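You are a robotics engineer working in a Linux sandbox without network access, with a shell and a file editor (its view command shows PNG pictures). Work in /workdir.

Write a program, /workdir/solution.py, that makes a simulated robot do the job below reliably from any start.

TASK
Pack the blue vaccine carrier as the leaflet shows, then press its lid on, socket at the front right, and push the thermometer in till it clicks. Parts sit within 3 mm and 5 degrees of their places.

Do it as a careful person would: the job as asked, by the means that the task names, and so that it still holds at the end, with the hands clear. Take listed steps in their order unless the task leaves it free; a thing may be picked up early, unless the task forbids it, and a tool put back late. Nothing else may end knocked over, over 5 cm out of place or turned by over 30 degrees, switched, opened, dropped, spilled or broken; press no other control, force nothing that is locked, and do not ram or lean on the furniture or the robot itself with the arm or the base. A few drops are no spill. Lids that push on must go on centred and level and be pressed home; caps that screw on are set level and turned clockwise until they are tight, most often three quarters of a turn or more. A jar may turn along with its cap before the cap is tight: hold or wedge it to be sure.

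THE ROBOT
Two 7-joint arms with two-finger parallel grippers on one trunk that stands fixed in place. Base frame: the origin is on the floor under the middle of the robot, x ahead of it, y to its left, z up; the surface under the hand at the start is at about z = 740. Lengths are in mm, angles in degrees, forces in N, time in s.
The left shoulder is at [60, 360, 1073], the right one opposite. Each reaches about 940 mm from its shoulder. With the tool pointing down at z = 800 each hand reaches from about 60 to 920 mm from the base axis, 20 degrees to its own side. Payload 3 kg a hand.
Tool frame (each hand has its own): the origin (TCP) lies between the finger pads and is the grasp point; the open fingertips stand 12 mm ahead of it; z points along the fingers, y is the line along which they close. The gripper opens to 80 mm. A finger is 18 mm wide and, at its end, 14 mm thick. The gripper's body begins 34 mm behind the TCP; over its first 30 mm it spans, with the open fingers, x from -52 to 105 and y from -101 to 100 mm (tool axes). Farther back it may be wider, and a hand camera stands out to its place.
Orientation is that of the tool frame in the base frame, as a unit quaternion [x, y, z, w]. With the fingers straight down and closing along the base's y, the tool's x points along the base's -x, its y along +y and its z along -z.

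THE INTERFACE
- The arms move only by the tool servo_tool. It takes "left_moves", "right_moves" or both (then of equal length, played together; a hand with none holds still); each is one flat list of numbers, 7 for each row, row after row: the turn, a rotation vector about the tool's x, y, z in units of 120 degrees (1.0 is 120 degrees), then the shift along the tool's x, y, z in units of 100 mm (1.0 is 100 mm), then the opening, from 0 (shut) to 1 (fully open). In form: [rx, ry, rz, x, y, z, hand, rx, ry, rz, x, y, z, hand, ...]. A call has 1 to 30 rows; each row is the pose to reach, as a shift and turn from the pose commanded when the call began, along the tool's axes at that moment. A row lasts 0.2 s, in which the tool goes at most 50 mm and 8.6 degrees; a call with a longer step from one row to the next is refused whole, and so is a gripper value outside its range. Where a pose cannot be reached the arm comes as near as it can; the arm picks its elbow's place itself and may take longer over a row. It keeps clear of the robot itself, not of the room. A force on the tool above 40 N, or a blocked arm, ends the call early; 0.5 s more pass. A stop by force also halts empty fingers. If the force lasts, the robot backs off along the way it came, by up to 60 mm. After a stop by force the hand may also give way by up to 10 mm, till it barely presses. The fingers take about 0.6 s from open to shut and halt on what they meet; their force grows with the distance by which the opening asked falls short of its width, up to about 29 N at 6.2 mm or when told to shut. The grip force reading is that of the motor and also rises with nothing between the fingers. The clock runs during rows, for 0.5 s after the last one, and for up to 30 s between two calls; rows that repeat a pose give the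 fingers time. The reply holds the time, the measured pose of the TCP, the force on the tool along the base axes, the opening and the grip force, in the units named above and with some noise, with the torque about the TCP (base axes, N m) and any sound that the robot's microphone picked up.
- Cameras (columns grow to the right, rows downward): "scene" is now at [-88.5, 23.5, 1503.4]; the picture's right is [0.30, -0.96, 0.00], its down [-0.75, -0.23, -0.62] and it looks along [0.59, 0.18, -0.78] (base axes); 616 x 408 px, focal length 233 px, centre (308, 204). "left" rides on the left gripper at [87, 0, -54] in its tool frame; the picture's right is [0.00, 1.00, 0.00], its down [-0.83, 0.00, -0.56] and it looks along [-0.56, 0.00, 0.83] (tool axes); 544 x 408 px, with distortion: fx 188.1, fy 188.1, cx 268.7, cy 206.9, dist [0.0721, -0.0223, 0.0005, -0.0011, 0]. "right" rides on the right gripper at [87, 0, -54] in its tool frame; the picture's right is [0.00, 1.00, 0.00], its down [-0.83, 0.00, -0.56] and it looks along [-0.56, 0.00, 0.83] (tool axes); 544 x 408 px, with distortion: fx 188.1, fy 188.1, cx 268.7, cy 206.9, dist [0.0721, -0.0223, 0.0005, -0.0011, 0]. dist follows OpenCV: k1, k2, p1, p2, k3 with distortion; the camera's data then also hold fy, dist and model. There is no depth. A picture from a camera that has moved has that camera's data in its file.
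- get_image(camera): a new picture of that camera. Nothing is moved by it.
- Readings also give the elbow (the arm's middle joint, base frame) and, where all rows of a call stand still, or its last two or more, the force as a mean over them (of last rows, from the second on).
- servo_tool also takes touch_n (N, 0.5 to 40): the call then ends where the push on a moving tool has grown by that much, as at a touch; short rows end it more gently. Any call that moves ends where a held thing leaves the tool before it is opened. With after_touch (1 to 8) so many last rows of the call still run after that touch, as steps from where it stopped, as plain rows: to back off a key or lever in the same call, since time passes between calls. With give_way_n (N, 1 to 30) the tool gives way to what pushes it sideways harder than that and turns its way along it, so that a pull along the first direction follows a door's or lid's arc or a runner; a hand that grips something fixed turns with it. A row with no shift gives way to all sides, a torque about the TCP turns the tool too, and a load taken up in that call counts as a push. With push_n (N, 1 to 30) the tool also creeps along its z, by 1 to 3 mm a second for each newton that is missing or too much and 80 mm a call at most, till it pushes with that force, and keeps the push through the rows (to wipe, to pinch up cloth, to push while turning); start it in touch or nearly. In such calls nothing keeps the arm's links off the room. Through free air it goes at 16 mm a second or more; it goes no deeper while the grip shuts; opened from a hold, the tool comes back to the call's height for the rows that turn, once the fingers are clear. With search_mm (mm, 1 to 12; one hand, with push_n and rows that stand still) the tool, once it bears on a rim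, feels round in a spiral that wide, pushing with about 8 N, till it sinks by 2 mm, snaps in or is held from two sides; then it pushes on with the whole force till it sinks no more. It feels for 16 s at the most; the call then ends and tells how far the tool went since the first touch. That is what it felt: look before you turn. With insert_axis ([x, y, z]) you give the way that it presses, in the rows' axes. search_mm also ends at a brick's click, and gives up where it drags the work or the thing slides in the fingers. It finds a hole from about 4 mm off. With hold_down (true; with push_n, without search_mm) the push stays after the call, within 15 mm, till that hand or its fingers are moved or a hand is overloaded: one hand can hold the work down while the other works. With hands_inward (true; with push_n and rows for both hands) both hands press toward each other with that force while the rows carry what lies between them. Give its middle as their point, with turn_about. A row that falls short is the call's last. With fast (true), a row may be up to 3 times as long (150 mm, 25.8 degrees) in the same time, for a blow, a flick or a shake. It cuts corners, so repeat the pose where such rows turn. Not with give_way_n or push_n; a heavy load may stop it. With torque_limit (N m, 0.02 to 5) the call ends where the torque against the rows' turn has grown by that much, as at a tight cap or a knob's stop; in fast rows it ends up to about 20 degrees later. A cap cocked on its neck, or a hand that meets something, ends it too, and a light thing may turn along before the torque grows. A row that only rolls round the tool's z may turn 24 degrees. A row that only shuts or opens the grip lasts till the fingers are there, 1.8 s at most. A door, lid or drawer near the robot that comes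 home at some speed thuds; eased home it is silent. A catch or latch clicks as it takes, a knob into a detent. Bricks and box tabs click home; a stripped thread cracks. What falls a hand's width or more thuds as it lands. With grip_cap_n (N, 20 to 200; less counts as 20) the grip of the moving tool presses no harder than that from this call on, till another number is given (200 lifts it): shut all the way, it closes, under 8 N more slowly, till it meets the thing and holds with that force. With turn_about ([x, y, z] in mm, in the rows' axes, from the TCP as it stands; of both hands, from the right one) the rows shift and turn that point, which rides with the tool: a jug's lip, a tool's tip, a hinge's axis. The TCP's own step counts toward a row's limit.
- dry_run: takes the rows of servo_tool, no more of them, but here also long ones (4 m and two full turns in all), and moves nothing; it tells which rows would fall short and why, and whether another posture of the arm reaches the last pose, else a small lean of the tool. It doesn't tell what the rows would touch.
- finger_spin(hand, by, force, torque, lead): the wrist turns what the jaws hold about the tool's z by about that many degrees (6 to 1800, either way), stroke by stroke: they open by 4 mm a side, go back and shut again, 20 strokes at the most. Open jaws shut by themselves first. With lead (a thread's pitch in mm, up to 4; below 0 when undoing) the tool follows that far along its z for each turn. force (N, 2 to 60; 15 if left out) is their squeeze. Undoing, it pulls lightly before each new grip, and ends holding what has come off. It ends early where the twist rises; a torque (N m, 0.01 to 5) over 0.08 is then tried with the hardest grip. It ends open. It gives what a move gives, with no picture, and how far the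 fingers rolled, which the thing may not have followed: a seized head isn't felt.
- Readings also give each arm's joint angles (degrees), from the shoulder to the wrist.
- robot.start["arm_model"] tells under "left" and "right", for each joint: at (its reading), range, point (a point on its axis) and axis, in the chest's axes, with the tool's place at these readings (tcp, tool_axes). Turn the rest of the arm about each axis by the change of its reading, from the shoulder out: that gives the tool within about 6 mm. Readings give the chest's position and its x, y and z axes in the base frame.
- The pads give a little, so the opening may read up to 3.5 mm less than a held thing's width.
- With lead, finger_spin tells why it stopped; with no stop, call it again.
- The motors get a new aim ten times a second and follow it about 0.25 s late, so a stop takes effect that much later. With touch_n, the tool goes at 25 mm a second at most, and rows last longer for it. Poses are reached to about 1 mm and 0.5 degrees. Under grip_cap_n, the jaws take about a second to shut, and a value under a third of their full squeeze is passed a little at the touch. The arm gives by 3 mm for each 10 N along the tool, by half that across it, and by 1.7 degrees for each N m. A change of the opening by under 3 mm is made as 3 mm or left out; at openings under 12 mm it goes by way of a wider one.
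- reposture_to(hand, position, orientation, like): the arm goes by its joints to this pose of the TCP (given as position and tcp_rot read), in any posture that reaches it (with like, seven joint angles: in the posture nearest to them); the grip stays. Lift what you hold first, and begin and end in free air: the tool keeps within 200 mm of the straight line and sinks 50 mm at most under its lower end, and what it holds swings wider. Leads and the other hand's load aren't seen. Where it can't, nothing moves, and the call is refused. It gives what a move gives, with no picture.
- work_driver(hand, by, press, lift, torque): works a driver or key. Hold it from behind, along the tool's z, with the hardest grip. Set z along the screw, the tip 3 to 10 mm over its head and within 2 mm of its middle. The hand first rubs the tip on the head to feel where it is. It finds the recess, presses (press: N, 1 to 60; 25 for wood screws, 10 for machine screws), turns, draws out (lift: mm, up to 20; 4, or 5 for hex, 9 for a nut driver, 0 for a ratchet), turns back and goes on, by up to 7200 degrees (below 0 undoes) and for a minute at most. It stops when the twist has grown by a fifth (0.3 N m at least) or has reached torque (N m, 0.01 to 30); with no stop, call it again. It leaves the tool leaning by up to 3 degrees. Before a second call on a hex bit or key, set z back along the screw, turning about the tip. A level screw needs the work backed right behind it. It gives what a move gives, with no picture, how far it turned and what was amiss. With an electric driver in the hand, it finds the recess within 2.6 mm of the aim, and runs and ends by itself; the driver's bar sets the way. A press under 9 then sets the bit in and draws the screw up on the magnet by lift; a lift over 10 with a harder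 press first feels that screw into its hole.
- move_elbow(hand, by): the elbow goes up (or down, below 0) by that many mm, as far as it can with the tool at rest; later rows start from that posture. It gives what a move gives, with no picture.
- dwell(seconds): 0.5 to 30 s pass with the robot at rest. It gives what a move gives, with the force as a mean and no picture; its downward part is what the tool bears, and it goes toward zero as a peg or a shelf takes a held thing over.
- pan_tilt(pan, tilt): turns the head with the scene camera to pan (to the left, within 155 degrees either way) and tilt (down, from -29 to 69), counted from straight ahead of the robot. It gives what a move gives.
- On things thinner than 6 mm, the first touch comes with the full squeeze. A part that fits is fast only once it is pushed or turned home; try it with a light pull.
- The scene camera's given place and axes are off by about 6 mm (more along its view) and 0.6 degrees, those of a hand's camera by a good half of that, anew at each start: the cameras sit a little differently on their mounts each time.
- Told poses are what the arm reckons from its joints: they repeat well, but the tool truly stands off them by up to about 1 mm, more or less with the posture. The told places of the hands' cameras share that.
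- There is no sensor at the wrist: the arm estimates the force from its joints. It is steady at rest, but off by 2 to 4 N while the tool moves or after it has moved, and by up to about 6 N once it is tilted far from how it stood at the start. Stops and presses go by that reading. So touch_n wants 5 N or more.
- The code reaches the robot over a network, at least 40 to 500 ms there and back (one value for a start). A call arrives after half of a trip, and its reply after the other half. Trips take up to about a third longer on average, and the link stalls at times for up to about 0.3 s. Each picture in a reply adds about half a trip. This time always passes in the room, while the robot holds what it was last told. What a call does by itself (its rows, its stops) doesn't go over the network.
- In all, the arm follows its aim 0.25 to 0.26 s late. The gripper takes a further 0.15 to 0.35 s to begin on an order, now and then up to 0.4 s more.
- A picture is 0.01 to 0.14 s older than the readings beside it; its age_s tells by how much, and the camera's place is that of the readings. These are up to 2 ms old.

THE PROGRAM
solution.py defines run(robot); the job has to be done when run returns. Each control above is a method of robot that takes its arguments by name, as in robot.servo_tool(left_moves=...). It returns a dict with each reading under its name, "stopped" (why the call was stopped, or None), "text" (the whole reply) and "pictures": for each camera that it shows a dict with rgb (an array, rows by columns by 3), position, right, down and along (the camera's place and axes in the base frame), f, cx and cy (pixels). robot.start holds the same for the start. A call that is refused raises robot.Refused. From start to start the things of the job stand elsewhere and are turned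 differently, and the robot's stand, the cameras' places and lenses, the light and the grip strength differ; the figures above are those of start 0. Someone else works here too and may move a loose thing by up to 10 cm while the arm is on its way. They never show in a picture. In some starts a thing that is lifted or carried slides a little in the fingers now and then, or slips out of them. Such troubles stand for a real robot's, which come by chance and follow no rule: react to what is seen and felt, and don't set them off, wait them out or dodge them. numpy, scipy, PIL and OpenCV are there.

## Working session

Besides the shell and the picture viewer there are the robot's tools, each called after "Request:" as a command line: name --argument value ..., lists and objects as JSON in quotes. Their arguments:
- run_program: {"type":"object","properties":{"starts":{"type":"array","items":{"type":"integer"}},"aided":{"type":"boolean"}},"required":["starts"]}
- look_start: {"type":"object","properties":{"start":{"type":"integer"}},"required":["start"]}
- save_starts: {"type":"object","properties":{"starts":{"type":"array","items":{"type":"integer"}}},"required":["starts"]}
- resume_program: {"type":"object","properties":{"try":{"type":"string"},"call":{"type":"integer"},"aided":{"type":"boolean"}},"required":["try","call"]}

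Start 0 reads:
clock: 0.0
left_position: [574.8, 160.6, 1042.1]
left_tcp_rot: [0.001, 1.0, 0.0, 0.0]
left_force: [0.0, 0.0, 0.0]
left_moment: [0.0, 0.0, 0.0]
left_gripper_width: 80.0
left_gripper_force: 0.0
left_joint angles: [13.4, 2.4, 7.8, 120.0, -0.4, 57.6, 21.4]
left_elbow: [150.0, 326.9, 1385.1]
right_position: [582.1, -311.8, 1114.3]
right_tcp_rot: [0.001, 1.0, 0.0, -0.001]
right_force: [0.0, 0.0, 0.0]
right_moment: [0.0, 0.0, 0.0]
right_gripper_width: 80.0
right_gripper_force: 0.0
right_joint angles: [2.8, -5.6, 2.4, 118.6, 0.2, 67.1, 5.2]
right_elbow: [111.0, -353.9, 1396.0]
chest position: [0.0, 0.0, 1073.0]
chest axes: [[1.0, -0.0004, 0.0], [0.0004, 1.0, 0.0], [0.0, 0.0, 1.0]]
head pan, tilt: [17.3, 51.6]
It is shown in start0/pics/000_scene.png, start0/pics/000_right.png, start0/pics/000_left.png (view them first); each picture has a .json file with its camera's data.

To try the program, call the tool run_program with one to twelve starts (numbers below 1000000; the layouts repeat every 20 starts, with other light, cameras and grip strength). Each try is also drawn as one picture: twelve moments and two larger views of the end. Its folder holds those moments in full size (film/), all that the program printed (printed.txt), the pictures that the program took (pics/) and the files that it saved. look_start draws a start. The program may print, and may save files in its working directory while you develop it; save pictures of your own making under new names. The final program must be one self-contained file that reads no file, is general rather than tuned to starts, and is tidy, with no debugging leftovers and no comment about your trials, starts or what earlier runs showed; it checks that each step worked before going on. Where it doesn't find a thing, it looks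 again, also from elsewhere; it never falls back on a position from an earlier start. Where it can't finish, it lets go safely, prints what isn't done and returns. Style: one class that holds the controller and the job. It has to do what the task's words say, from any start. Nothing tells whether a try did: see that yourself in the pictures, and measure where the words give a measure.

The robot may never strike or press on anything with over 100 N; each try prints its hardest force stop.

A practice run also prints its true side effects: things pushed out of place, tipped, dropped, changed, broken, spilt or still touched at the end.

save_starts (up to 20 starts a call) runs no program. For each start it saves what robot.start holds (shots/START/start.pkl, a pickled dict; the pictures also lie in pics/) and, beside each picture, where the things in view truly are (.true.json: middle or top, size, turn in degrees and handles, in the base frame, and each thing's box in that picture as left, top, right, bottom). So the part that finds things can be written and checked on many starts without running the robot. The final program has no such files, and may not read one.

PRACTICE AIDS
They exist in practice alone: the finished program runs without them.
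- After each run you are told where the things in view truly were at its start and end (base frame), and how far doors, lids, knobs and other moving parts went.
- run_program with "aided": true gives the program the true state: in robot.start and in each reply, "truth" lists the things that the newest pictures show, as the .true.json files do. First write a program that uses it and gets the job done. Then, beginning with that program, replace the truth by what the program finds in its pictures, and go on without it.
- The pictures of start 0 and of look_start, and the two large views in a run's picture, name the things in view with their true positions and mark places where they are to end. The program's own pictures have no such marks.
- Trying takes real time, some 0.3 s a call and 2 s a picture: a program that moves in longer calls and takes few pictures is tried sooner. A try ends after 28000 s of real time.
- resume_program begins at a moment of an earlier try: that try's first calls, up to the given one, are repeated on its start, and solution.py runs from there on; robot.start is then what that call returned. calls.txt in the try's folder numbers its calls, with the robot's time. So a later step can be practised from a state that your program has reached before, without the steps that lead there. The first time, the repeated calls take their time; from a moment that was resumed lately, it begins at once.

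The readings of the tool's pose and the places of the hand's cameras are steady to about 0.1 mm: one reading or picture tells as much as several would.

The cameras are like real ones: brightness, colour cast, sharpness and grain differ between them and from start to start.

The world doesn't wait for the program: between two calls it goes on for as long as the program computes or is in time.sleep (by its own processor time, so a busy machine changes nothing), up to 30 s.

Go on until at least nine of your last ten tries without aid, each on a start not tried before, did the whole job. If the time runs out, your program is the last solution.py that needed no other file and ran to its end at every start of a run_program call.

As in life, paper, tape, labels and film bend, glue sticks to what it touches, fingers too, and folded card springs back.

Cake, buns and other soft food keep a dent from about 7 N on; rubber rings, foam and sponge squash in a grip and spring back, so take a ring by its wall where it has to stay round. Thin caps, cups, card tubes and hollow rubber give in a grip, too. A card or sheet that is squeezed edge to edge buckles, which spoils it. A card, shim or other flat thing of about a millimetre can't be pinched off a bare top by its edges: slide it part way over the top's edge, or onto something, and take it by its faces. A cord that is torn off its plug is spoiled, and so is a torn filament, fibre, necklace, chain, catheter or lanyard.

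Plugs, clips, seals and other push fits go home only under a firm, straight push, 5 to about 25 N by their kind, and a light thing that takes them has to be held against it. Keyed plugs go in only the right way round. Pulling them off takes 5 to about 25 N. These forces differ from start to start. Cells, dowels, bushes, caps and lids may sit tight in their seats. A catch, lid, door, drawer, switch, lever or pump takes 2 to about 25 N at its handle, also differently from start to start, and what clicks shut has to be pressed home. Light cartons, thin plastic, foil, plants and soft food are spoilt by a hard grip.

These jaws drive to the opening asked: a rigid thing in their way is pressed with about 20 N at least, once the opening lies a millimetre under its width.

```bash
cd /workdir; ls -laR . | head -50; cat start0/pics/*.json; nproc; free -g; python3 -c "import cv2, scipy, numpy; print(cv2.__version__, scipy.__version__, numpy.__version__)"
```

```text
.:
total 16
drwxr-xr-x  4 agent agent 4096 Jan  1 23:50 .
drwxr-xr-x 22 root  root  4096 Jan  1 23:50 ..
drwxr-xr-x  2 agent agent 4096 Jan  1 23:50 pics
drwxr-xr-x  3 agent agent 4096 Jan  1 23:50 start0

./pics:
total 8
drwxr-xr-x 2 agent agent 4096 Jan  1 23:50 .
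drwxr-xr-x 4 agent agent 4096 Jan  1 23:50 ..

./start0:
total 12
drwxr-xr-x 3 agent agent 4096 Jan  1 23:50 .
drwxr-xr-x 4 agent agent 4096 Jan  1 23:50 ..
drwxr-xr-x 2 agent agent 4096 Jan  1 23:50 pics

./start0/pics:
total 1016
drwxr-xr-x 2 agent agent   4096 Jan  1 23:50 .
drwxr-xr-x 3 agent agent   4096 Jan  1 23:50 ..
-rw-r--r-- 1 agent agent    270 Jan  1  1970 000_left.json
-rw-r--r-- 1 agent agent 290875 Jan  1  1970 000_left.png
-rw-r--r-- 1 agent agent    275 Jan  1  1970 000_right.json
-rw-r--r-- 1 agent agent 342998 Jan  1  1970 000_right.png
-rw-r--r-- 1 agent agent    194 Jan  1  1970 000_scene.json
-rw-r--r-- 1 agent agent 380609 Jan  1  1970 000_scene.png
{"position": [488.0, 160.6, 1095.6], "right": [0.0008, 1.0, 0.0], "down": [0.8266, -0.0007, 0.5629], "along": [0.5629, -0.0004, -0.8266], "f": 188.1, "cx": 268.7, "cy": 206.9, "fy": 188.1, "dist": [0.0721, -0.0223, 0.0005, -0.0011, 0], "model": "radial", "age_s": 0.039}{"position": [495.5, -313.0, 1167.5], "right": [0.0011, 1.0, -0.0009], "down": [0.8273, -0.0004, 0.5617], "along": [0.5617, -0.0014, -0.8273], "f": 188.1, "cx": 268.7, "cy": 206.9, "fy": 188.1, "dist": [0.0721, -0.0223, 0.0005, -0.0011, 0], "model": "radial", "age_s": 0.023}{"position": [-88.5, 23.5, 1503.4], "right": [0.2964, -0.9551, 0.0], "down": [-0.7489, -0.2324, -0.6205], "along": [0.5926, 0.1839, -0.7842], "f": 233.0, "cx": 308.0, "cy": 204.0, "age_s": 0.03}2
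               total        used        free      shared  buff/cache   available
Mem:               3           0           3           0           0           3
Swap:              0           0           0
4.12.0 1.16.1 2.3.5
```

View /workdir/start0/pics/000_scene.png

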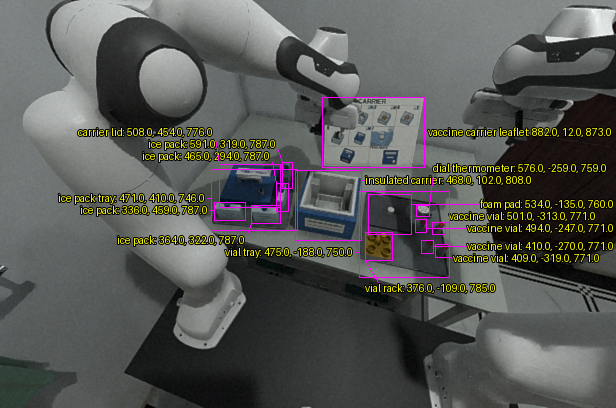

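View /workdir/start0/pics/000_left.png

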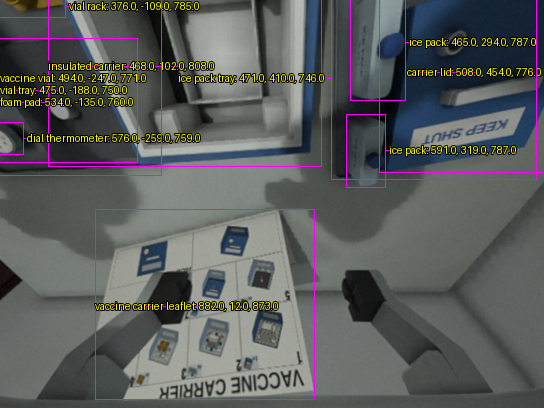

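View /workdir/start0/pics/000_right.png

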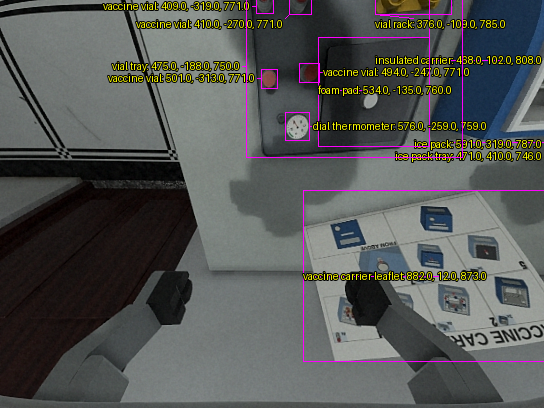

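Request:
save_starts --starts '[0,1,2,3,4,5,6,7,8,9,10,11,12,13,14,15,16,17,18,19]'

```text
shots/0: start.pkl, pics/000_scene.true.json, pics/000_right.true.json, pics/000_left.true.json
shots/1: start.pkl, pics/000_scene.true.json, pics/000_right.true.json, pics/000_left.true.json
shots/2: start.pkl, pics/000_scene.true.json, pics/000_right.true.json, pics/000_left.true.json
shots/3: start.pkl, pics/000_scene.true.json, pics/000_right.true.json, pics/000_left.true.json
shots/4: start.pkl, pics/000_scene.true.json, pics/000_right.true.json, pics/000_left.true.json
shots/5: start.pkl, pics/000_scene.true.json, pics/000_right.true.json, pics/000_left.true.json
shots/6: start.pkl, pics/000_scene.true.json, pics/000_right.true.json, pics/000_left.true.json
shots/7: start.pkl, pics/000_scene.true.json, pics/000_right.true.json, pics/000_left.true.json
shots/8: start.pkl, pics/000_scene.true.json, pics/000_right.true.json, pics/000_left.true.json
shots/9: start.pkl, pics/000_scene.true.json, pics/000_right.true.json, pics/000_left.true.json
shots/10: start.pkl, pics/000_scene.true.json, pics/000_right.true.json, pics/000_left.true.json
shots/11: start.pkl, pics/000_scene.true.json, pics/000_right.true.json, pics/000_left.true.json
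shots/12: start.pkl, pics/000_scene.true.json, pics/000_right.true.json, pics/000_left.true.json
shots/13: start.pkl, pics/000_scene.true.json, pics/000_right.true.json, pics/000_left.true.json
shots/14: start.pkl, pics/000_scene.true.json, pics/000_right.true.json, pics/000_left.true.json
shots/15: start.pkl, pics/000_scene.true.json, pics/000_right.true.json, pics/000_left.true.json
shots/16: start.pkl, pics/000_scene.true.json, pics/000_right.true.json, pics/000_left.true.json
shots/17: start.pkl, pics/000_scene.true.json, pics/000_right.true.json, pics/000_left.true.json
shots/18: start.pkl, pics/000_scene.true.json, pics/000_right.true.json, pics/000_left.true.json
shots/19: start.pkl, pics/000_scene.true.json, pics/000_right.true.json, pics/000_left.true.json
```

```bash
cd /workdir; ls shots/0 shots/0/pics; cat shots/0/pics/000_scene.true.json; python3 -c "
import pickle
d=pickle.load(open('shots/0/start.pkl','rb'))
for k,v in d.items():
    if k=='pictures':
        for c,p in v.items(): print(c,{a:(b if a!='rgb' else b.shape) for a,b in p.items()})
    else: print(k, repr(v))
"
```

```text
shots/0:
pics
start.pkl

shots/0/pics:
000_left.json
000_left.png
000_left.true.json
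000_right.json
000_right.png
000_right.true.json
000_scene.json
000_scene.png
000_scene.true.json
{"time_s": 0.0, "things": [{"name": "insulated carrier", "centre": [468.0, 102.0, 808.0], "size": [210.0, 210.0, 137.0], "yaw": -86.0, "tilt": 0, "foot_top_z": [740.0, 877.0], "box": [295, 170, 361, 240]}, {"name": "ice pack", "centre": [336.0, 459.0, 787.0], "size": [98.0, 27.0, 86.0], "yaw": -79.0, "tilt": 0, "foot_top_z": [744.0, 830.0], "box": [214, 202, 245, 220]}, {"name": "ice pack", "centre": [364.0, 322.0, 787.0], "size": [98.0, 27.0, 86.0], "yaw": -79.0, "tilt": 0, "foot_top_z": [744.0, 830.0], "box": [251, 205, 280, 223]}, {"name": "ice pack", "centre": [465.0, 294.0, 787.0], "size": [98.0, 27.0, 86.0], "yaw": 11.0, "tilt": 0, "foot_top_z": [744.0, 830.0], "box": [276, 183, 288, 211]}, {"name": "ice pack", "centre": [591.0, 319.0, 787.0], "size": [98.0, 27.0, 86.0], "yaw": 11.0, "tilt": 0, "foot_top_z": [744.0, 830.0], "box": [282, 162, 292, 188]}, {"name": "vial rack", "centre": [376.0, -109.0, 785.0], "size": [92.0, 92.0, 82.0], "yaw": -87.0, "tilt": 0, "foot_top_z": [744.0, 826.0], "box": [365, 232, 392, 260]}, {"name": "vaccine vial", "centre": [494.0, -247.0, 771.0], "size": [24.0, 24.0, 54.0], "yaw": 42.0, "tilt": 0, "foot_top_z": [744.0, 798.0], "box": [415, 219, 426, 232]}, {"name": "vaccine vial", "centre": [501.0, -313.0, 771.0], "size": [24.0, 24.0, 54.0], "yaw": 142.0, "tilt": 0, "foot_top_z": [744.0, 798.0], "box": [432, 222, 445, 234]}, {"name": "vaccine vial", "centre": [410.0, -270.0, 771.0], "size": [24.0, 24.0, 54.0], "yaw": 69.0, "tilt": 0, "foot_top_z": [744.0, 798.0], "box": [421, 240, 433, 253]}, {"name": "vaccine vial", "centre": [409.0, -319.0, 771.0], "size": [24.0, 24.0, 54.0], "yaw": 59.0, "tilt": 0, "foot_top_z": [744.0, 798.0], "box":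 [435, 244, 449, 257]}, {"name": "foam pad", "centre": [534.0, -135.0, 760.0], "size": [157.0, 157.0, 32.0], "yaw": -87.0, "tilt": 0, "foot_top_z": [744.0, 776.0], "box": [368, 194, 411, 234]}, {"name": "carrier lid", "centre": [508.0, 454.0, 776.0], "size": [210.0, 210.0, 64.0], "yaw": -79.0, "tilt": 0, "foot_top_z": [744.0, 808.0], "box": [219, 164, 280, 207]}, {"name": "dial thermometer", "centre": [576.0, -259.0, 759.0], "size": [46.0, 46.0, 29.0], "yaw": -166.0, "tilt": 1, "foot_top_z": [743.0, 774.0], "box": [416, 205, 429, 216]}, {"name": "vaccine carrier leaflet", "centre": [882.0, 12.0, 873.0], "size": [420.0, 193.0, 265.0], "yaw": -74.0, "tilt": 0, "foot_top_z": [740.0, 1005.0], "box": [322, 97, 424, 167]}, {"name": "ice pack tray", "centre": [471.0, 410.0, 746.0], "size": [300.0, 320.0, 13.0], "yaw": -79.0, "tilt": 0, "foot_top_z": [740.0, 753.0], "box": [211, 169, 297, 230]}, {"name": "vial tray", "centre": [475.0, -188.0, 750.0], "size": [300.0, 320.0, 21.0], "yaw": -87.0, "tilt": 0, "foot_top_z": [740.0, 761.0], "box": [359, 191, 449, 277]}]}stopped None
text 'clock: 0.0\nleft_position: [574.8, 160.6, 1042.1]\nleft_tcp_rot: [0.001, 1.0, 0.0, 0.0]\nleft_force: [0.0, 0.0, 0.0]\nleft_moment: [0.0, 0.0, 0.0]\nleft_gripper_width: 80.0\nleft_gripper_force: 0.0\nleft_joint angles: [13.4, 2.4, 7.8, 120.0, -0.4, 57.6, 21.4]\nleft_elbow: [150.0, 326.9, 1385.1]\nright_position: [582.1, -311.8, 1114.3]\nright_tcp_rot: [0.001, 1.0, 0.0, -0.001]\nright_force: [0.0, 0.0, 0.0]\nright_moment: [0.0, 0.0, 0.0]\nright_gripper_width: 80.0\nright_gripper_force: 0.0\nright_joint angles: [2.8, -5.6, 2.4, 118.6, 0.2, 67.1, 5.2]\nright_elbow: [111.0, -353.9, 1396.0]\nchest position: [0.0, 0.0, 1073.0]\nchest axes: [[1.0, -0.0004, 0.0], [0.0004, 1.0, 0.0], [0.0, 0.0, 1.0]]\nhead pan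, tilt: [17.3, 51.6]'
clock 0.0
left_position [574.8, 160.6, 1042.1]
left_tcp_rot [0.001, 1.0, 0.0, 0.0]
left_force [0.0, 0.0, 0.0]
left_moment [0.0, 0.0, 0.0]
left_gripper_width 80.0
left_gripper_force 0.0
left_joint angles [13.4, 2.4, 7.8, 120.0, -0.4, 57.6, 21.4]
left_elbow [150.0, 326.9, 1385.1]
right_position [582.1, -311.8, 1114.3]
right_tcp_rot [0.001, 1.0, 0.0, -0.001]
right_force [0.0, 0.0, 0.0]
right_moment [0.0, 0.0, 0.0]
right_gripper_width 80.0
right_gripper_force 0.0
right_joint angles [2.8, -5.6, 2.4, 118.6, 0.2, 67.1, 5.2]
right_elbow [111.0, -353.9, 1396.0]
chest position [0.0, 0.0, 1073.0]
chest axes [[1.0, -0.0004, 0.0], [0.0004, 1.0, 0.0], [0.0, 0.0, 1.0]]
head pan, tilt [17.3, 51.6]
scene {'position': array([ -88.5,   23.5, 1503.4]), 'right': array([ 0.2964, -0.9551,  0.    ]), 'down': array([-0.7489, -0.2324, -0.6205]), 'along': array([ 0.5926,  0.1839, -0.7842]), 'f': 233.0, 'cx': 308.0, 'cy': 204.0, 'age_s': 0.03, 'rgb': (408, 616, 3)}
right {'position': array([ 495.5, -313. , 1167.5]), 'right': array([ 1.1e-03,  1.0e+00, -9.0e-04]), 'down': array([ 8.273e-01, -4.000e-04,  5.617e-01]), 'along': array([ 0.5617, -0.0014, -0.8273]), 'f': 188.1, 'cx': 268.7, 'cy': 206.9, 'fy': 188.1, 'dist': array([ 0.0721, -0.0223,  0.0005, -0.0011,  0.    ]), 'model': 'radial', 'age_s': 0.023, 'rgb': (408, 544, 3)}
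left {'position': array([ 488. ,  160.6, 1095.6]), 'right': array([8.e-04, 1.e+00, 0.e+00]), 'down': array([ 8.266e-01, -7.000e-04,  5.629e-01]), 'along': array([ 5.629e-01, -4.000e-04, -8.266e-01]), 'f': 188.1, 'cx': 268.7, 'cy': 206.9, 'fy': 188.1, 'dist': array([ 0.0721, -0.0223,  0.0005, -0.0011,  0.    ]), 'model': 'radial', 'age_s': 0.039, 'rgb': (408, 544, 3)}
arm_model {'left': {'at': [13.42, 2.4, 7.81, 120.03, -0.39, 57.62, 21.4], 'range': [[-164.0, 164.0], [-99.0, 99.0], [-164.0, 164.0], [6.0, 174.0], [-164.0, 164.0], [-33.0, 179.0], [-209.0, 119.0]], 'point': [[60.0, 360.0, 0.0], [60.0, 360.0, 0.0], [72.9, 356.9, 315.7], [149.7, 327.1, 312.3], [492.8, 193.0, 176.2], [492.8, 193.0, 176.2], [574.7, 160.8, 69.1]], 'axis': [[0.0, 0.0, -1.0], [0.2321, 0.9727, 0.0], [-0.0407, 0.0097, -0.9991], [0.3621, 0.9321, -0.0057], [-0.7859, 0.3085, 0.5359], [0.3655, 0.9308, 0.0001], [0.0004, -0.0003, 1.0]], 'slides': [False, False, False, False, False, False, False], 'tcp': [574.6, 160.9, -30.9], 'tool_axes': [[-1.0, 0.0006, 0.0004], [0.0006, 1.0, 0.0003], [-0.0004, 0.0003, -1.0]]}, 'right': {'at': [2.83, -5.65, 2.38, 118.65, 0.24, 67.07, 5.17], 'range': [[-164.0, 164.0], [-99.0, 99.0], [-164.0, 164.0], [6.0, 174.0], [-164.0, 164.0], [-33.0, 179.0], [-209.0, 119.0]], 'point': [[60.0, -360.0, 0.0], [60.0, -360.0, 0.0], [28.9, -361.5, 314.5], [110.7, -354.1, 322.6], [494.9, -319.4, 248.4], [494.9, -319.4, 248.4], [582.4, -311.7, 141.3]], 'axis': [[0.0, 0.0, 1.0], [-0.0493, 0.9988, 0.0], [-0.0983, -0.0048, 0.9952], [-0.0905, 0.9959, -0.0041], [0.9168, 0.0817, -0.3908], [-0.0889, 0.996, -0.0003], [-0.0012, -0.0004, -1.0]], 'slides': [False, False, False, False, False, False, False], 'tcp': [582.3, -311.7, 41.3], 'tool_axes': [[-1.0, 0.0011, 0.0012], [0.0011, 1.0, -0.0004], [-0.0012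, -0.0004, -1.0]]}}
```

```bash
cd /workdir; cat > tools_show.py <<'E'
import json,sys,glob
def things(s):
    out={}
    for c in ('scene','left','right'):
        for t in json.load(open(f'shots/{s}/pics/000_{c}.true.json'))['things']:
            out[(t['name'],tuple(t['centre']))]=t
    return list(out.values())
if __name__=='__main__':
  for s in range(20):
    print('---',s)
    for t in things(s):
        print('  ',t['name'],t['centre'],t['size'],t['yaw'],t['foot_top_z'], {k:v for k,v in t.items() if k not in ('name','centre','size','yaw','foot_top_z','box','tilt')} or '')
E
python3 tools_show.py | head -120
python3 -c "
from PIL import Image
for k in range(2):
  W=Image.new('RGB',(616*3,408*3))
  for i in range(9):
    W.paste(Image.open(f'shots/{i+9*k+1}/pics/000_scene.png'),(616*(i%3),408*(i//3)))
  W.save(f'pics/scenes{k}.png')
"
```

```text
--- 0
   insulated carrier [468.0, 102.0, 808.0] [210.0, 210.0, 137.0] -86.0 [740.0, 877.0] 
   ice pack [336.0, 459.0, 787.0] [98.0, 27.0, 86.0] -79.0 [744.0, 830.0] 
   ice pack [364.0, 322.0, 787.0] [98.0, 27.0, 86.0] -79.0 [744.0, 830.0] 
   ice pack [465.0, 294.0, 787.0] [98.0, 27.0, 86.0] 11.0 [744.0, 830.0] 
   ice pack [591.0, 319.0, 787.0] [98.0, 27.0, 86.0] 11.0 [744.0, 830.0] 
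   vial rack [376.0, -109.0, 785.0] [92.0, 92.0, 82.0] -87.0 [744.0, 826.0] 
   vaccine vial [494.0, -247.0, 771.0] [24.0, 24.0, 54.0] 42.0 [744.0, 798.0] 
   vaccine vial [501.0, -313.0, 771.0] [24.0, 24.0, 54.0] 142.0 [744.0, 798.0] 
   vaccine vial [410.0, -270.0, 771.0] [24.0, 24.0, 54.0] 69.0 [744.0, 798.0] 
   vaccine vial [409.0, -319.0, 771.0] [24.0, 24.0, 54.0] 59.0 [744.0, 798.0] 
   foam pad [534.0, -135.0, 760.0] [157.0, 157.0, 32.0] -87.0 [744.0, 776.0] 
   carrier lid [508.0, 454.0, 776.0] [210.0, 210.0, 64.0] -79.0 [744.0, 808.0] 
   dial thermometer [576.0, -259.0, 759.0] [46.0, 46.0, 29.0] -166.0 [743.0, 774.0] 
   vaccine carrier leaflet [882.0, 12.0, 873.0] [420.0, 193.0, 265.0] -74.0 [740.0, 1005.0] 
   ice pack tray [471.0, 410.0, 746.0] [300.0, 320.0, 13.0] -79.0 [740.0, 753.0] 
   vial tray [475.0, -188.0, 750.0] [300.0, 320.0, 21.0] -87.0 [740.0, 761.0] 
--- 1
   insulated carrier [509.0, 146.0, 808.0] [210.0, 210.0, 137.0] -92.0 [740.0, 877.0] 
   ice pack [334.0, 521.0, 787.0] [98.0, 27.0, 86.0] -95.0 [744.0, 830.0] 
   ice pack [322.0, 381.0, 787.0] [98.0, 27.0, 86.0] -95.0 [744.0, 830.0] 
   ice pack [411.0, 326.0, 787.0] [98.0, 27.0, 86.0] -5.0 [744.0, 830.0] 
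   ice pack [539.0, 315.0, 787.0] [98.0, 27.0, 86.0] -5.0 [744.0, 830.0] 
   vial rack [363.0, -55.0, 785.0] [92.0, 92.0, 82.0] -90.0 [744.0, 826.0] 
   vaccine vial [328.0, -170.0, 771.0] [24.0, 24.0, 54.0] -166.0 [744.0, 798.0] 
   vaccine vial [479.0, -239.0, 771.0] [24.0, 24.0, 54.0] 62.0 [744.0, 798.0] 
   vaccine vial [340.0, -225.0, 771.0] [24.0, 24.0, 54.0] 58.0 [744.0, 798.0] 
   vaccine vial [602.0, -237.0, 771.0] [24.0, 24.0, 54.0] -54.0 [744.0, 798.0] 
   foam pad [520.0, -90.0, 760.0] [157.0, 157.0, 32.0] -90.0 [744.0, 776.0] 
   carrier lid [497.0, 468.0, 776.0] [210.0, 210.0, 64.0] -95.0 [744.0, 808.0] 
   dial thermometer [543.0, -245.0, 760.0] [46.0, 46.0, 29.0] -90.0 [746.0, 775.0] 
   ice pack tray [449.0, 436.0, 746.0] [300.0, 320.0, 13.0] -95.0 [740.0, 753.0] 
   vial tray [458.0, -140.0, 750.0] [300.0, 320.0, 21.0] -90.0 [740.0, 761.0] 
   vaccine carrier leaflet [829.0, 253.0, 873.0] [420.0, 193.0, 265.0] -71.0 [740.0, 1005.0] 
--- 2
   insulated carrier [588.0, 131.0, 808.0] [210.0, 210.0, 137.0] -89.0 [740.0, 877.0] 
   ice pack [413.0, 539.0, 787.0] [98.0, 27.0, 86.0] -77.0 [744.0, 830.0] 
   ice pack [413.0, 386.0, 787.0] [98.0, 27.0, 86.0] -94.0 [744.0, 830.0] 
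   ice pack [504.0, 333.0, 787.0] [98.0, 27.0, 86.0] -4.0 [744.0, 830.0] 
   ice pack [631.0, 325.0, 787.0] [98.0, 27.0, 86.0] -4.0 [744.0, 830.0] 
   vial rack [463.0, -55.0, 785.0] [92.0, 92.0, 82.0] -90.0 [744.0, 826.0] 
   vaccine vial [515.0, -190.0, 771.0] [24.0, 24.0, 54.0] -149.0 [744.0, 798.0] 
   vaccine vial [587.0, -223.0, 771.0] [24.0, 24.0, 54.0] 46.0 [744.0, 798.0] 
   vaccine vial [451.0, -189.0, 771.0] [24.0, 24.0, 54.0] -7.0 [744.0, 798.0] 
   vaccine vial [417.0, -139.0, 771.0] [24.0, 24.0, 54.0] 179.0 [744.0, 798.0] 
   foam pad [634.0, -79.0, 760.0] [157.0, 157.0, 32.0] 89.0 [744.0, 776.0] 
   carrier lid [586.0, 477.0, 776.0] [210.0, 210.0, 64.0] -94.0 [744.0, 808.0] 
   dial thermometer [643.0, -245.0, 760.0] [46.0, 46.0, 29.0] -90.0 [746.0, 775.0] 
   vial tray [558.0, -140.0, 750.0] [300.0, 320.0, 21.0] -90.0 [740.0, 761.0] 
   ice pack tray [539.0, 444.0, 746.0] [300.0, 320.0, 13.0] -94.0 [740.0, 753.0] 
   vaccine carrier leaflet [972.0, 195.0, 873.0] [420.0, 193.0, 265.0] -81.0 [740.0, 1005.0] 
--- 3
   insulated carrier [691.0, 187.0, 808.0] [210.0, 210.0, 137.0] -87.0 [740.0, 877.0] 
   ice pack [498.0, 590.0, 787.0] [98.0, 27.0, 86.0] -92.0 [744.0, 830.0] 
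   ice pack [493.0, 450.0, 787.0] [98.0, 27.0, 86.0] -92.0 [744.0, 830.0] 
   ice pack [585.0, 399.0, 787.0] [98.0, 27.0, 86.0] -2.0 [744.0, 830.0] 
   ice pack [713.0, 394.0, 787.0] [98.0, 27.0, 86.0] -2.0 [744.0, 830.0] 
   vial rack [513.0, -5.0, 785.0] [92.0, 92.0, 82.0] -90.0 [744.0, 826.0] 
   vaccine vial [745.0, -174.0, 771.0] [24.0, 24.0, 54.0] 180.0 [744.0, 798.0] 
   vaccine vial [597.0, -181.0, 771.0] [24.0, 24.0, 54.0] -86.0 [744.0, 798.0] 
   vaccine vial [473.0, -75.0, 771.0] [24.0, 24.0, 54.0] 2.0 [744.0, 798.0] 
   vaccine vial [477.0, -216.0, 771.0] [24.0, 24.0, 54.0] 110.0 [744.0, 798.0] 
   foam pad [670.0, -40.0, 760.0] [157.0, 157.0, 32.0] -90.0 [744.0, 776.0] 
   carrier lid [663.0, 545.0, 776.0] [210.0, 210.0, 64.0] -92.0 [744.0, 808.0] 
   dial thermometer [693.0, -195.0, 760.0] [46.0, 46.0, 29.0] -90.0 [746.0, 775.0] 
   vial tray [608.0, -90.0, 750.0] [300.0, 320.0, 21.0] -90.0 [740.0, 761.0] 
   ice pack tray [617.0, 510.0, 746.0] [300.0, 320.0, 13.0] -92.0 [740.0, 753.0] 
   vaccine carrier leaflet [1023.0, 256.0, 873.0] [420.0, 193.0, 265.0] -95.0 [740.0, 1005.0] 
--- 4
   insulated carrier [492.0, 212.0, 808.0] [210.0, 210.0, 137.0] -103.0 [740.0, 877.0] 
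   ice pack [344.0, 610.0, 787.0] [98.0, 27.0, 86.0] -92.0 [744.0, 830.0] 
   ice pack [339.0, 470.0, 787.0] [98.0, 27.0, 86.0] -92.0 [744.0, 830.0] 
   ice pack [431.0, 419.0, 787.0] [98.0, 27.0, 86.0] -2.0 [744.0, 830.0] 
   ice pack [559.0, 414.0, 787.0] [98.0, 27.0, 86.0] -2.0 [744.0, 830.0] 
   vial rack [359.0, 0.0, 785.0] [92.0, 92.0, 82.0] -90.0 [744.0, 826.0] 
   vaccine vial [345.0, -103.0, 771.0] [24.0, 24.0, 54.0] 76.0 [744.0, 798.0] 
   vaccine vial [480.0, -147.0, 771.0] [24.0, 24.0, 54.0] -117.0 [744.0, 798.0] 
   vaccine vial [395.0, -175.0, 771.0] [24.0, 24.0, 54.0] 72.0 [744.0, 798.0] 
   vaccine vial [450.0, -199.0, 771.0] [24.0, 24.0, 54.0] 112.0 [744.0, 798.0] 
   foam pad [527.0, -23.0, 760.0] [157.0, 157.0, 32.0] 2.0 [744.0, 776.0] 
   carrier lid [509.0, 565.0, 776.0] [210.0, 210.0, 64.0] -92.0 [744.0, 808.0] 
   dial thermometer [539.0, -190.0, 760.0] [46.0, 46.0, 29.0] -90.0 [746.0, 775.0] 
   vial tray [454.0, -85.0, 750.0] [300.0, 320.0, 21.0] -90.0 [740.0, 761.0] 
   vaccine carrier leaflet [841.0, 270.0, 873.0] [420.0, 193.0, 265.0] -77.0 [740.0, 1005.0] 
--- 5
   insulated carrier [619.0, 57.0, 808.0] [210.0, 210.0, 137.0] -90.0 [740.0, 877.0] 
   ice pack [423.0, 425.0, 787.0] [98.0, 27.0, 86.0] -84.0 [744.0, 830.0] 
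   ice pack [437.0, 286.0, 787.0] [98.0, 27.0, 86.0] -84.0 [744.0, 830.0] 
   ice pack [540.0, 239.0, 787.0] [98.0, 27.0, 86.0] -179.0 [744.0, 830.0] 
   ice pack [663.0, 261.0, 787.0] [98.0, 27.0, 86.0] 6.0 [744.0, 830.0] 
   vial rack [482.0, -162.0, 785.0] [92.0, 92.0, 82.0] -85.0 [744.0, 826.0] 
   vaccine vial [527.0, -250.0, 771.0] [24.0, 24.0, 54.0] 120.0 [744.0, 798.0] 
   vaccine vial [609.0, -337.0, 771.0] [24.0, 24.0, 54.0] 30.0 [744.0, 798.0] 
   vaccine vial [474.0, -242.0, 771.0] [24.0, 24.0, 54.0] 7.0 [744.0, 798.0] 
   vaccine vial [545.0, -296.0, 771.0] [24.0, 24.0, 54.0] 77.0 [744.0, 798.0] 
   foam pad [642.0, -183.0, 760.0] [157.0, 157.0, 32.0] -85.0 [744.0, 776.0] 
   carrier lid [593.0, 403.0, 776.0] [210.0, 210.0, 64.0] -84.0 [744.0, 808.0] 
   dial thermometer [678.0, -335.0, 760.0] [46.0, 46.0, 29.0] -85.0 [746.0, 775.0] 
   ice pack tray [552.0, 363.0, 746.0] [300.0, 320.0, 13.0] -84.0 [740.0, 753.0] 
   vial tray [584.0, -238.0, 750.0] [300.0, 320.0, 21.0] -85.0 [740.0, 761.0] 
--- 6
   insulated carrier [499.0, 83.0, 808.0] [210.0, 210.0, 137.0] -89.0 [740.0, 877.0] 
   ice pack [342.0, 479.0, 787.0] [98.0, 27.0, 86.0] -95.0 [744.0, 830.0] 
   ice pack [330.0, 340.0, 787.0] [98.0, 27.0, 86.0] -95.0 [744.0, 830.0] 
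   ice pack [420.0, 284.0, 787.0] [98.0, 27.0, 86.0] -5.0 [744.0, 830.0] 
   ice pack [547.0, 273.0, 787.0] [98.0, 27.0, 86.0] -5.0 [744.0, 830.0] 
   vial rack [378.0, -113.0, 785.0] [92.0, 92.0, 82.0] -94.0 [744.0, 826.0] 
   vaccine vial [414.0, -226.0, 771.0] [24.0, 24.0, 54.0] -94.0 [744.0, 798.0] 
   vaccine vial [496.0, -308.0, 771.0] [24.0, 24.0, 54.0] -175.0 [744.0, 798.0] 
   vaccine vial [373.0, -187.0, 771.0] [24.0, 24.0, 54.0] -111.0 [744.0, 798.0] 
   vaccine vial [386.0, -271.0, 771.0] [24.0, 24.0, 54.0] -137.0 [744.0, 798.0] 
   foam pad [532.0, -160.0, 760.0] [157.0, 157.0, 32.0] -94.0 [744.0, 776.0] 
   carrier lid [505.0, 426.0, 776.0] [210.0, 210.0, 64.0] -95.0 [744.0, 808.0] 
   dial thermometer [569.0, -286.0, 758.0] [46.0, 46.0, 29.0] 117.0 [726.0, 790.0] 
   vaccine carrier leaflet [865.0, 215.0, 873.0] [420.0, 193.0, 265.0] -94.0 [740.0, 1005.0] 
   vial tray [466.0, -205.0, 750.0] [300.0, 320.0, 21.0] -94.0 [740.0, 761.0] 
--- 7
   insulated carrier [632.0, 190.0, 808.0] [210.0, 210.0, 137.0] -90.0 [740.0, 877.0] 
   ice pack [471.0, 595.0, 787.0] [98.0, 27.0, 86.0] -87.0 [744.0, 830.0] 
   ice pack [479.0, 455.0, 787.0] [98.0, 27.0, 86.0] -87.0 [744.0, 830.0] 
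```

View /workdir/pics/scenes0.png

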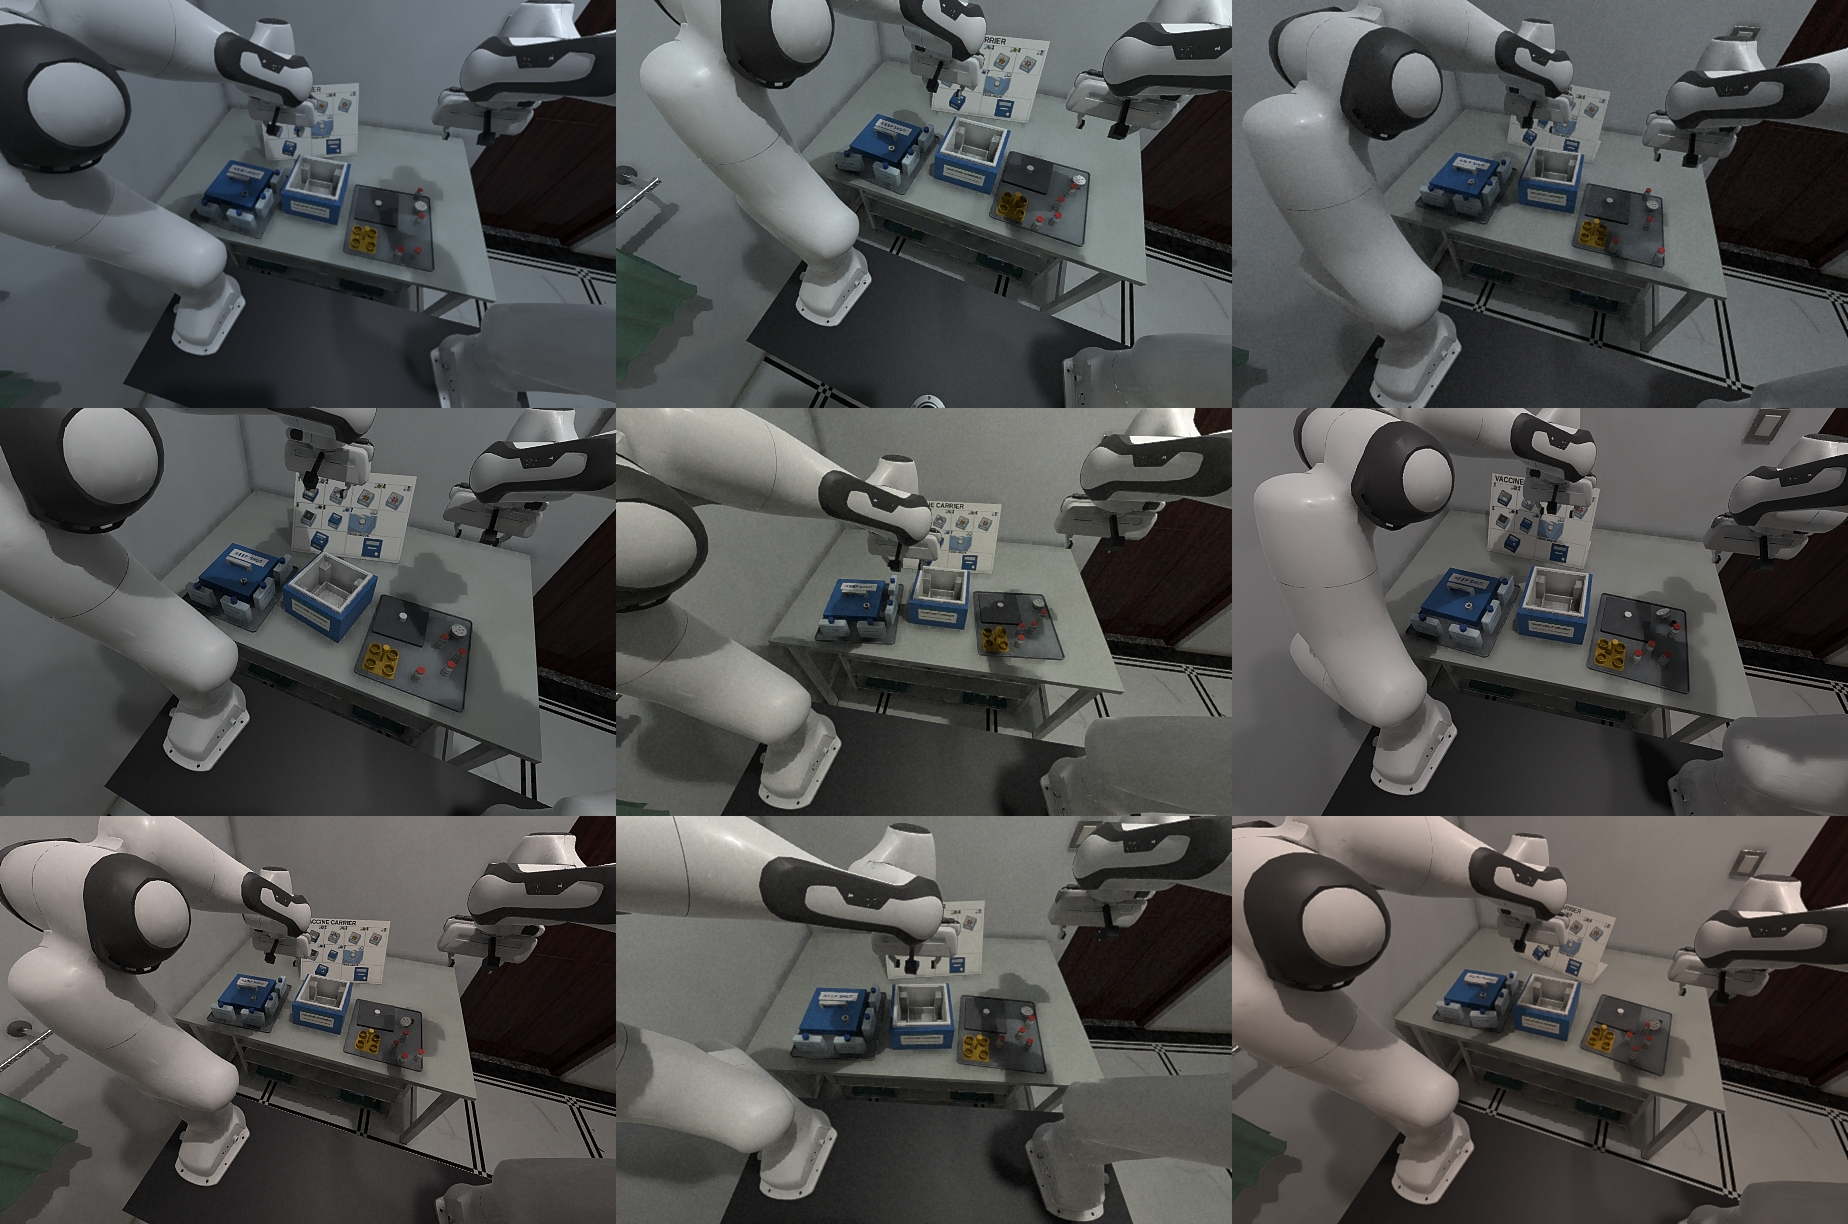

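```bash
cd /workdir; cat > t1.py <<'E'
from tools_show import things
import numpy as np, pickle
for s in range(20):
    T=things(s); d=pickle.load(open(f'shots/{s}/start.pkl','rb'))
    g=lambda n:[t for t in T if t['name']==n]
    f=lambda t:'(%d,%d,%d)'%(t['centre'][0],t['centre'][1],t['yaw'])
    print(s,'car',f(g('insulated carrier')[0]),'lid',f(g('carrier lid')[0]),'packs',*[f(t) for t in g('ice pack')],'rack',f(g('vial rack')[0]),'foam',f(g('foam pad')[0]),'th',f(g('dial thermometer')[0]),g('dial thermometer')[0]['tilt'],g('dial thermometer')[0]['foot_top_z'],'leaf',f(g('vaccine carrier leaflet')[0]), len(g('vaccine vial')), 'z',g('insulated carrier')[0]['foot_top_z'])
for s in range(20):
    d=pickle.load(open(f'shots/{s}/start.pkl','rb'))
    print(s,d['left_position'],d['right_position'],d['left_tcp_rot'],d['chest position'],d['head pan, tilt'],d['pictures']['scene']['f'],d['pictures']['left']['f'],d['pictures']['right']['f'],d['pictures']['left']['dist'][:2], d['pictures']['left']['position']-d['left_position'])
E
python3 t1.py
```

```text
0 car (468,102,-86) lid (508,454,-79) packs (336,459,-79) (364,322,-79) (465,294,11) (591,319,11) rack (376,-109,-87) foam (534,-135,-87) th (576,-259,-166) 1 [743.0, 774.0] leaf (882,12,-74) 4 z [740.0, 877.0]
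1 car (509,146,-92) lid (497,468,-95) packs (334,521,-95) (322,381,-95) (411,326,-5) (539,315,-5) rack (363,-55,-90) foam (520,-90,-90) th (543,-245,-90) 0 [746.0, 775.0] leaf (829,253,-71) 4 z [740.0, 877.0]
2 car (588,131,-89) lid (586,477,-94) packs (413,539,-77) (413,386,-94) (504,333,-4) (631,325,-4) rack (463,-55,-90) foam (634,-79,89) th (643,-245,-90) 0 [746.0, 775.0] leaf (972,195,-81) 4 z [740.0, 877.0]
3 car (691,187,-87) lid (663,545,-92) packs (498,590,-92) (493,450,-92) (585,399,-2) (713,394,-2) rack (513,-5,-90) foam (670,-40,-90) th (693,-195,-90) 0 [746.0, 775.0] leaf (1023,256,-95) 4 z [740.0, 877.0]
4 car (492,212,-103) lid (509,565,-92) packs (344,610,-92) (339,470,-92) (431,419,-2) (559,414,-2) rack (359,0,-90) foam (527,-23,2) th (539,-190,-90) 0 [746.0, 775.0] leaf (841,270,-77) 4 z [740.0, 877.0]Traceback (most recent call last):
  File "/workdir/t1.py", line 7, in <module>
    print(s,'car',f(g('insulated carrier')[0]),'lid',f(g('carrier lid')[0]),'packs',*[f(t) for t in g('ice pack')],'rack',f(g('vial rack')[0]),'foam',f(g('foam pad')[0]),'th',f(g('dial thermometer')[0]),g('dial thermometer')[0]['tilt'],g('dial thermometer')[0]['foot_top_z'],'leaf',f(g('vaccine carrier leaflet')[0]), len(g('vaccine vial')), 'z',g('insulated carrier')[0]['foot_top_z'])
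                                                                                                                                                                                                                                                                                            ~~~~~~~~~~~~~~~~~~~~~~~~~~~~^^^
IndexError: list index out of range
```

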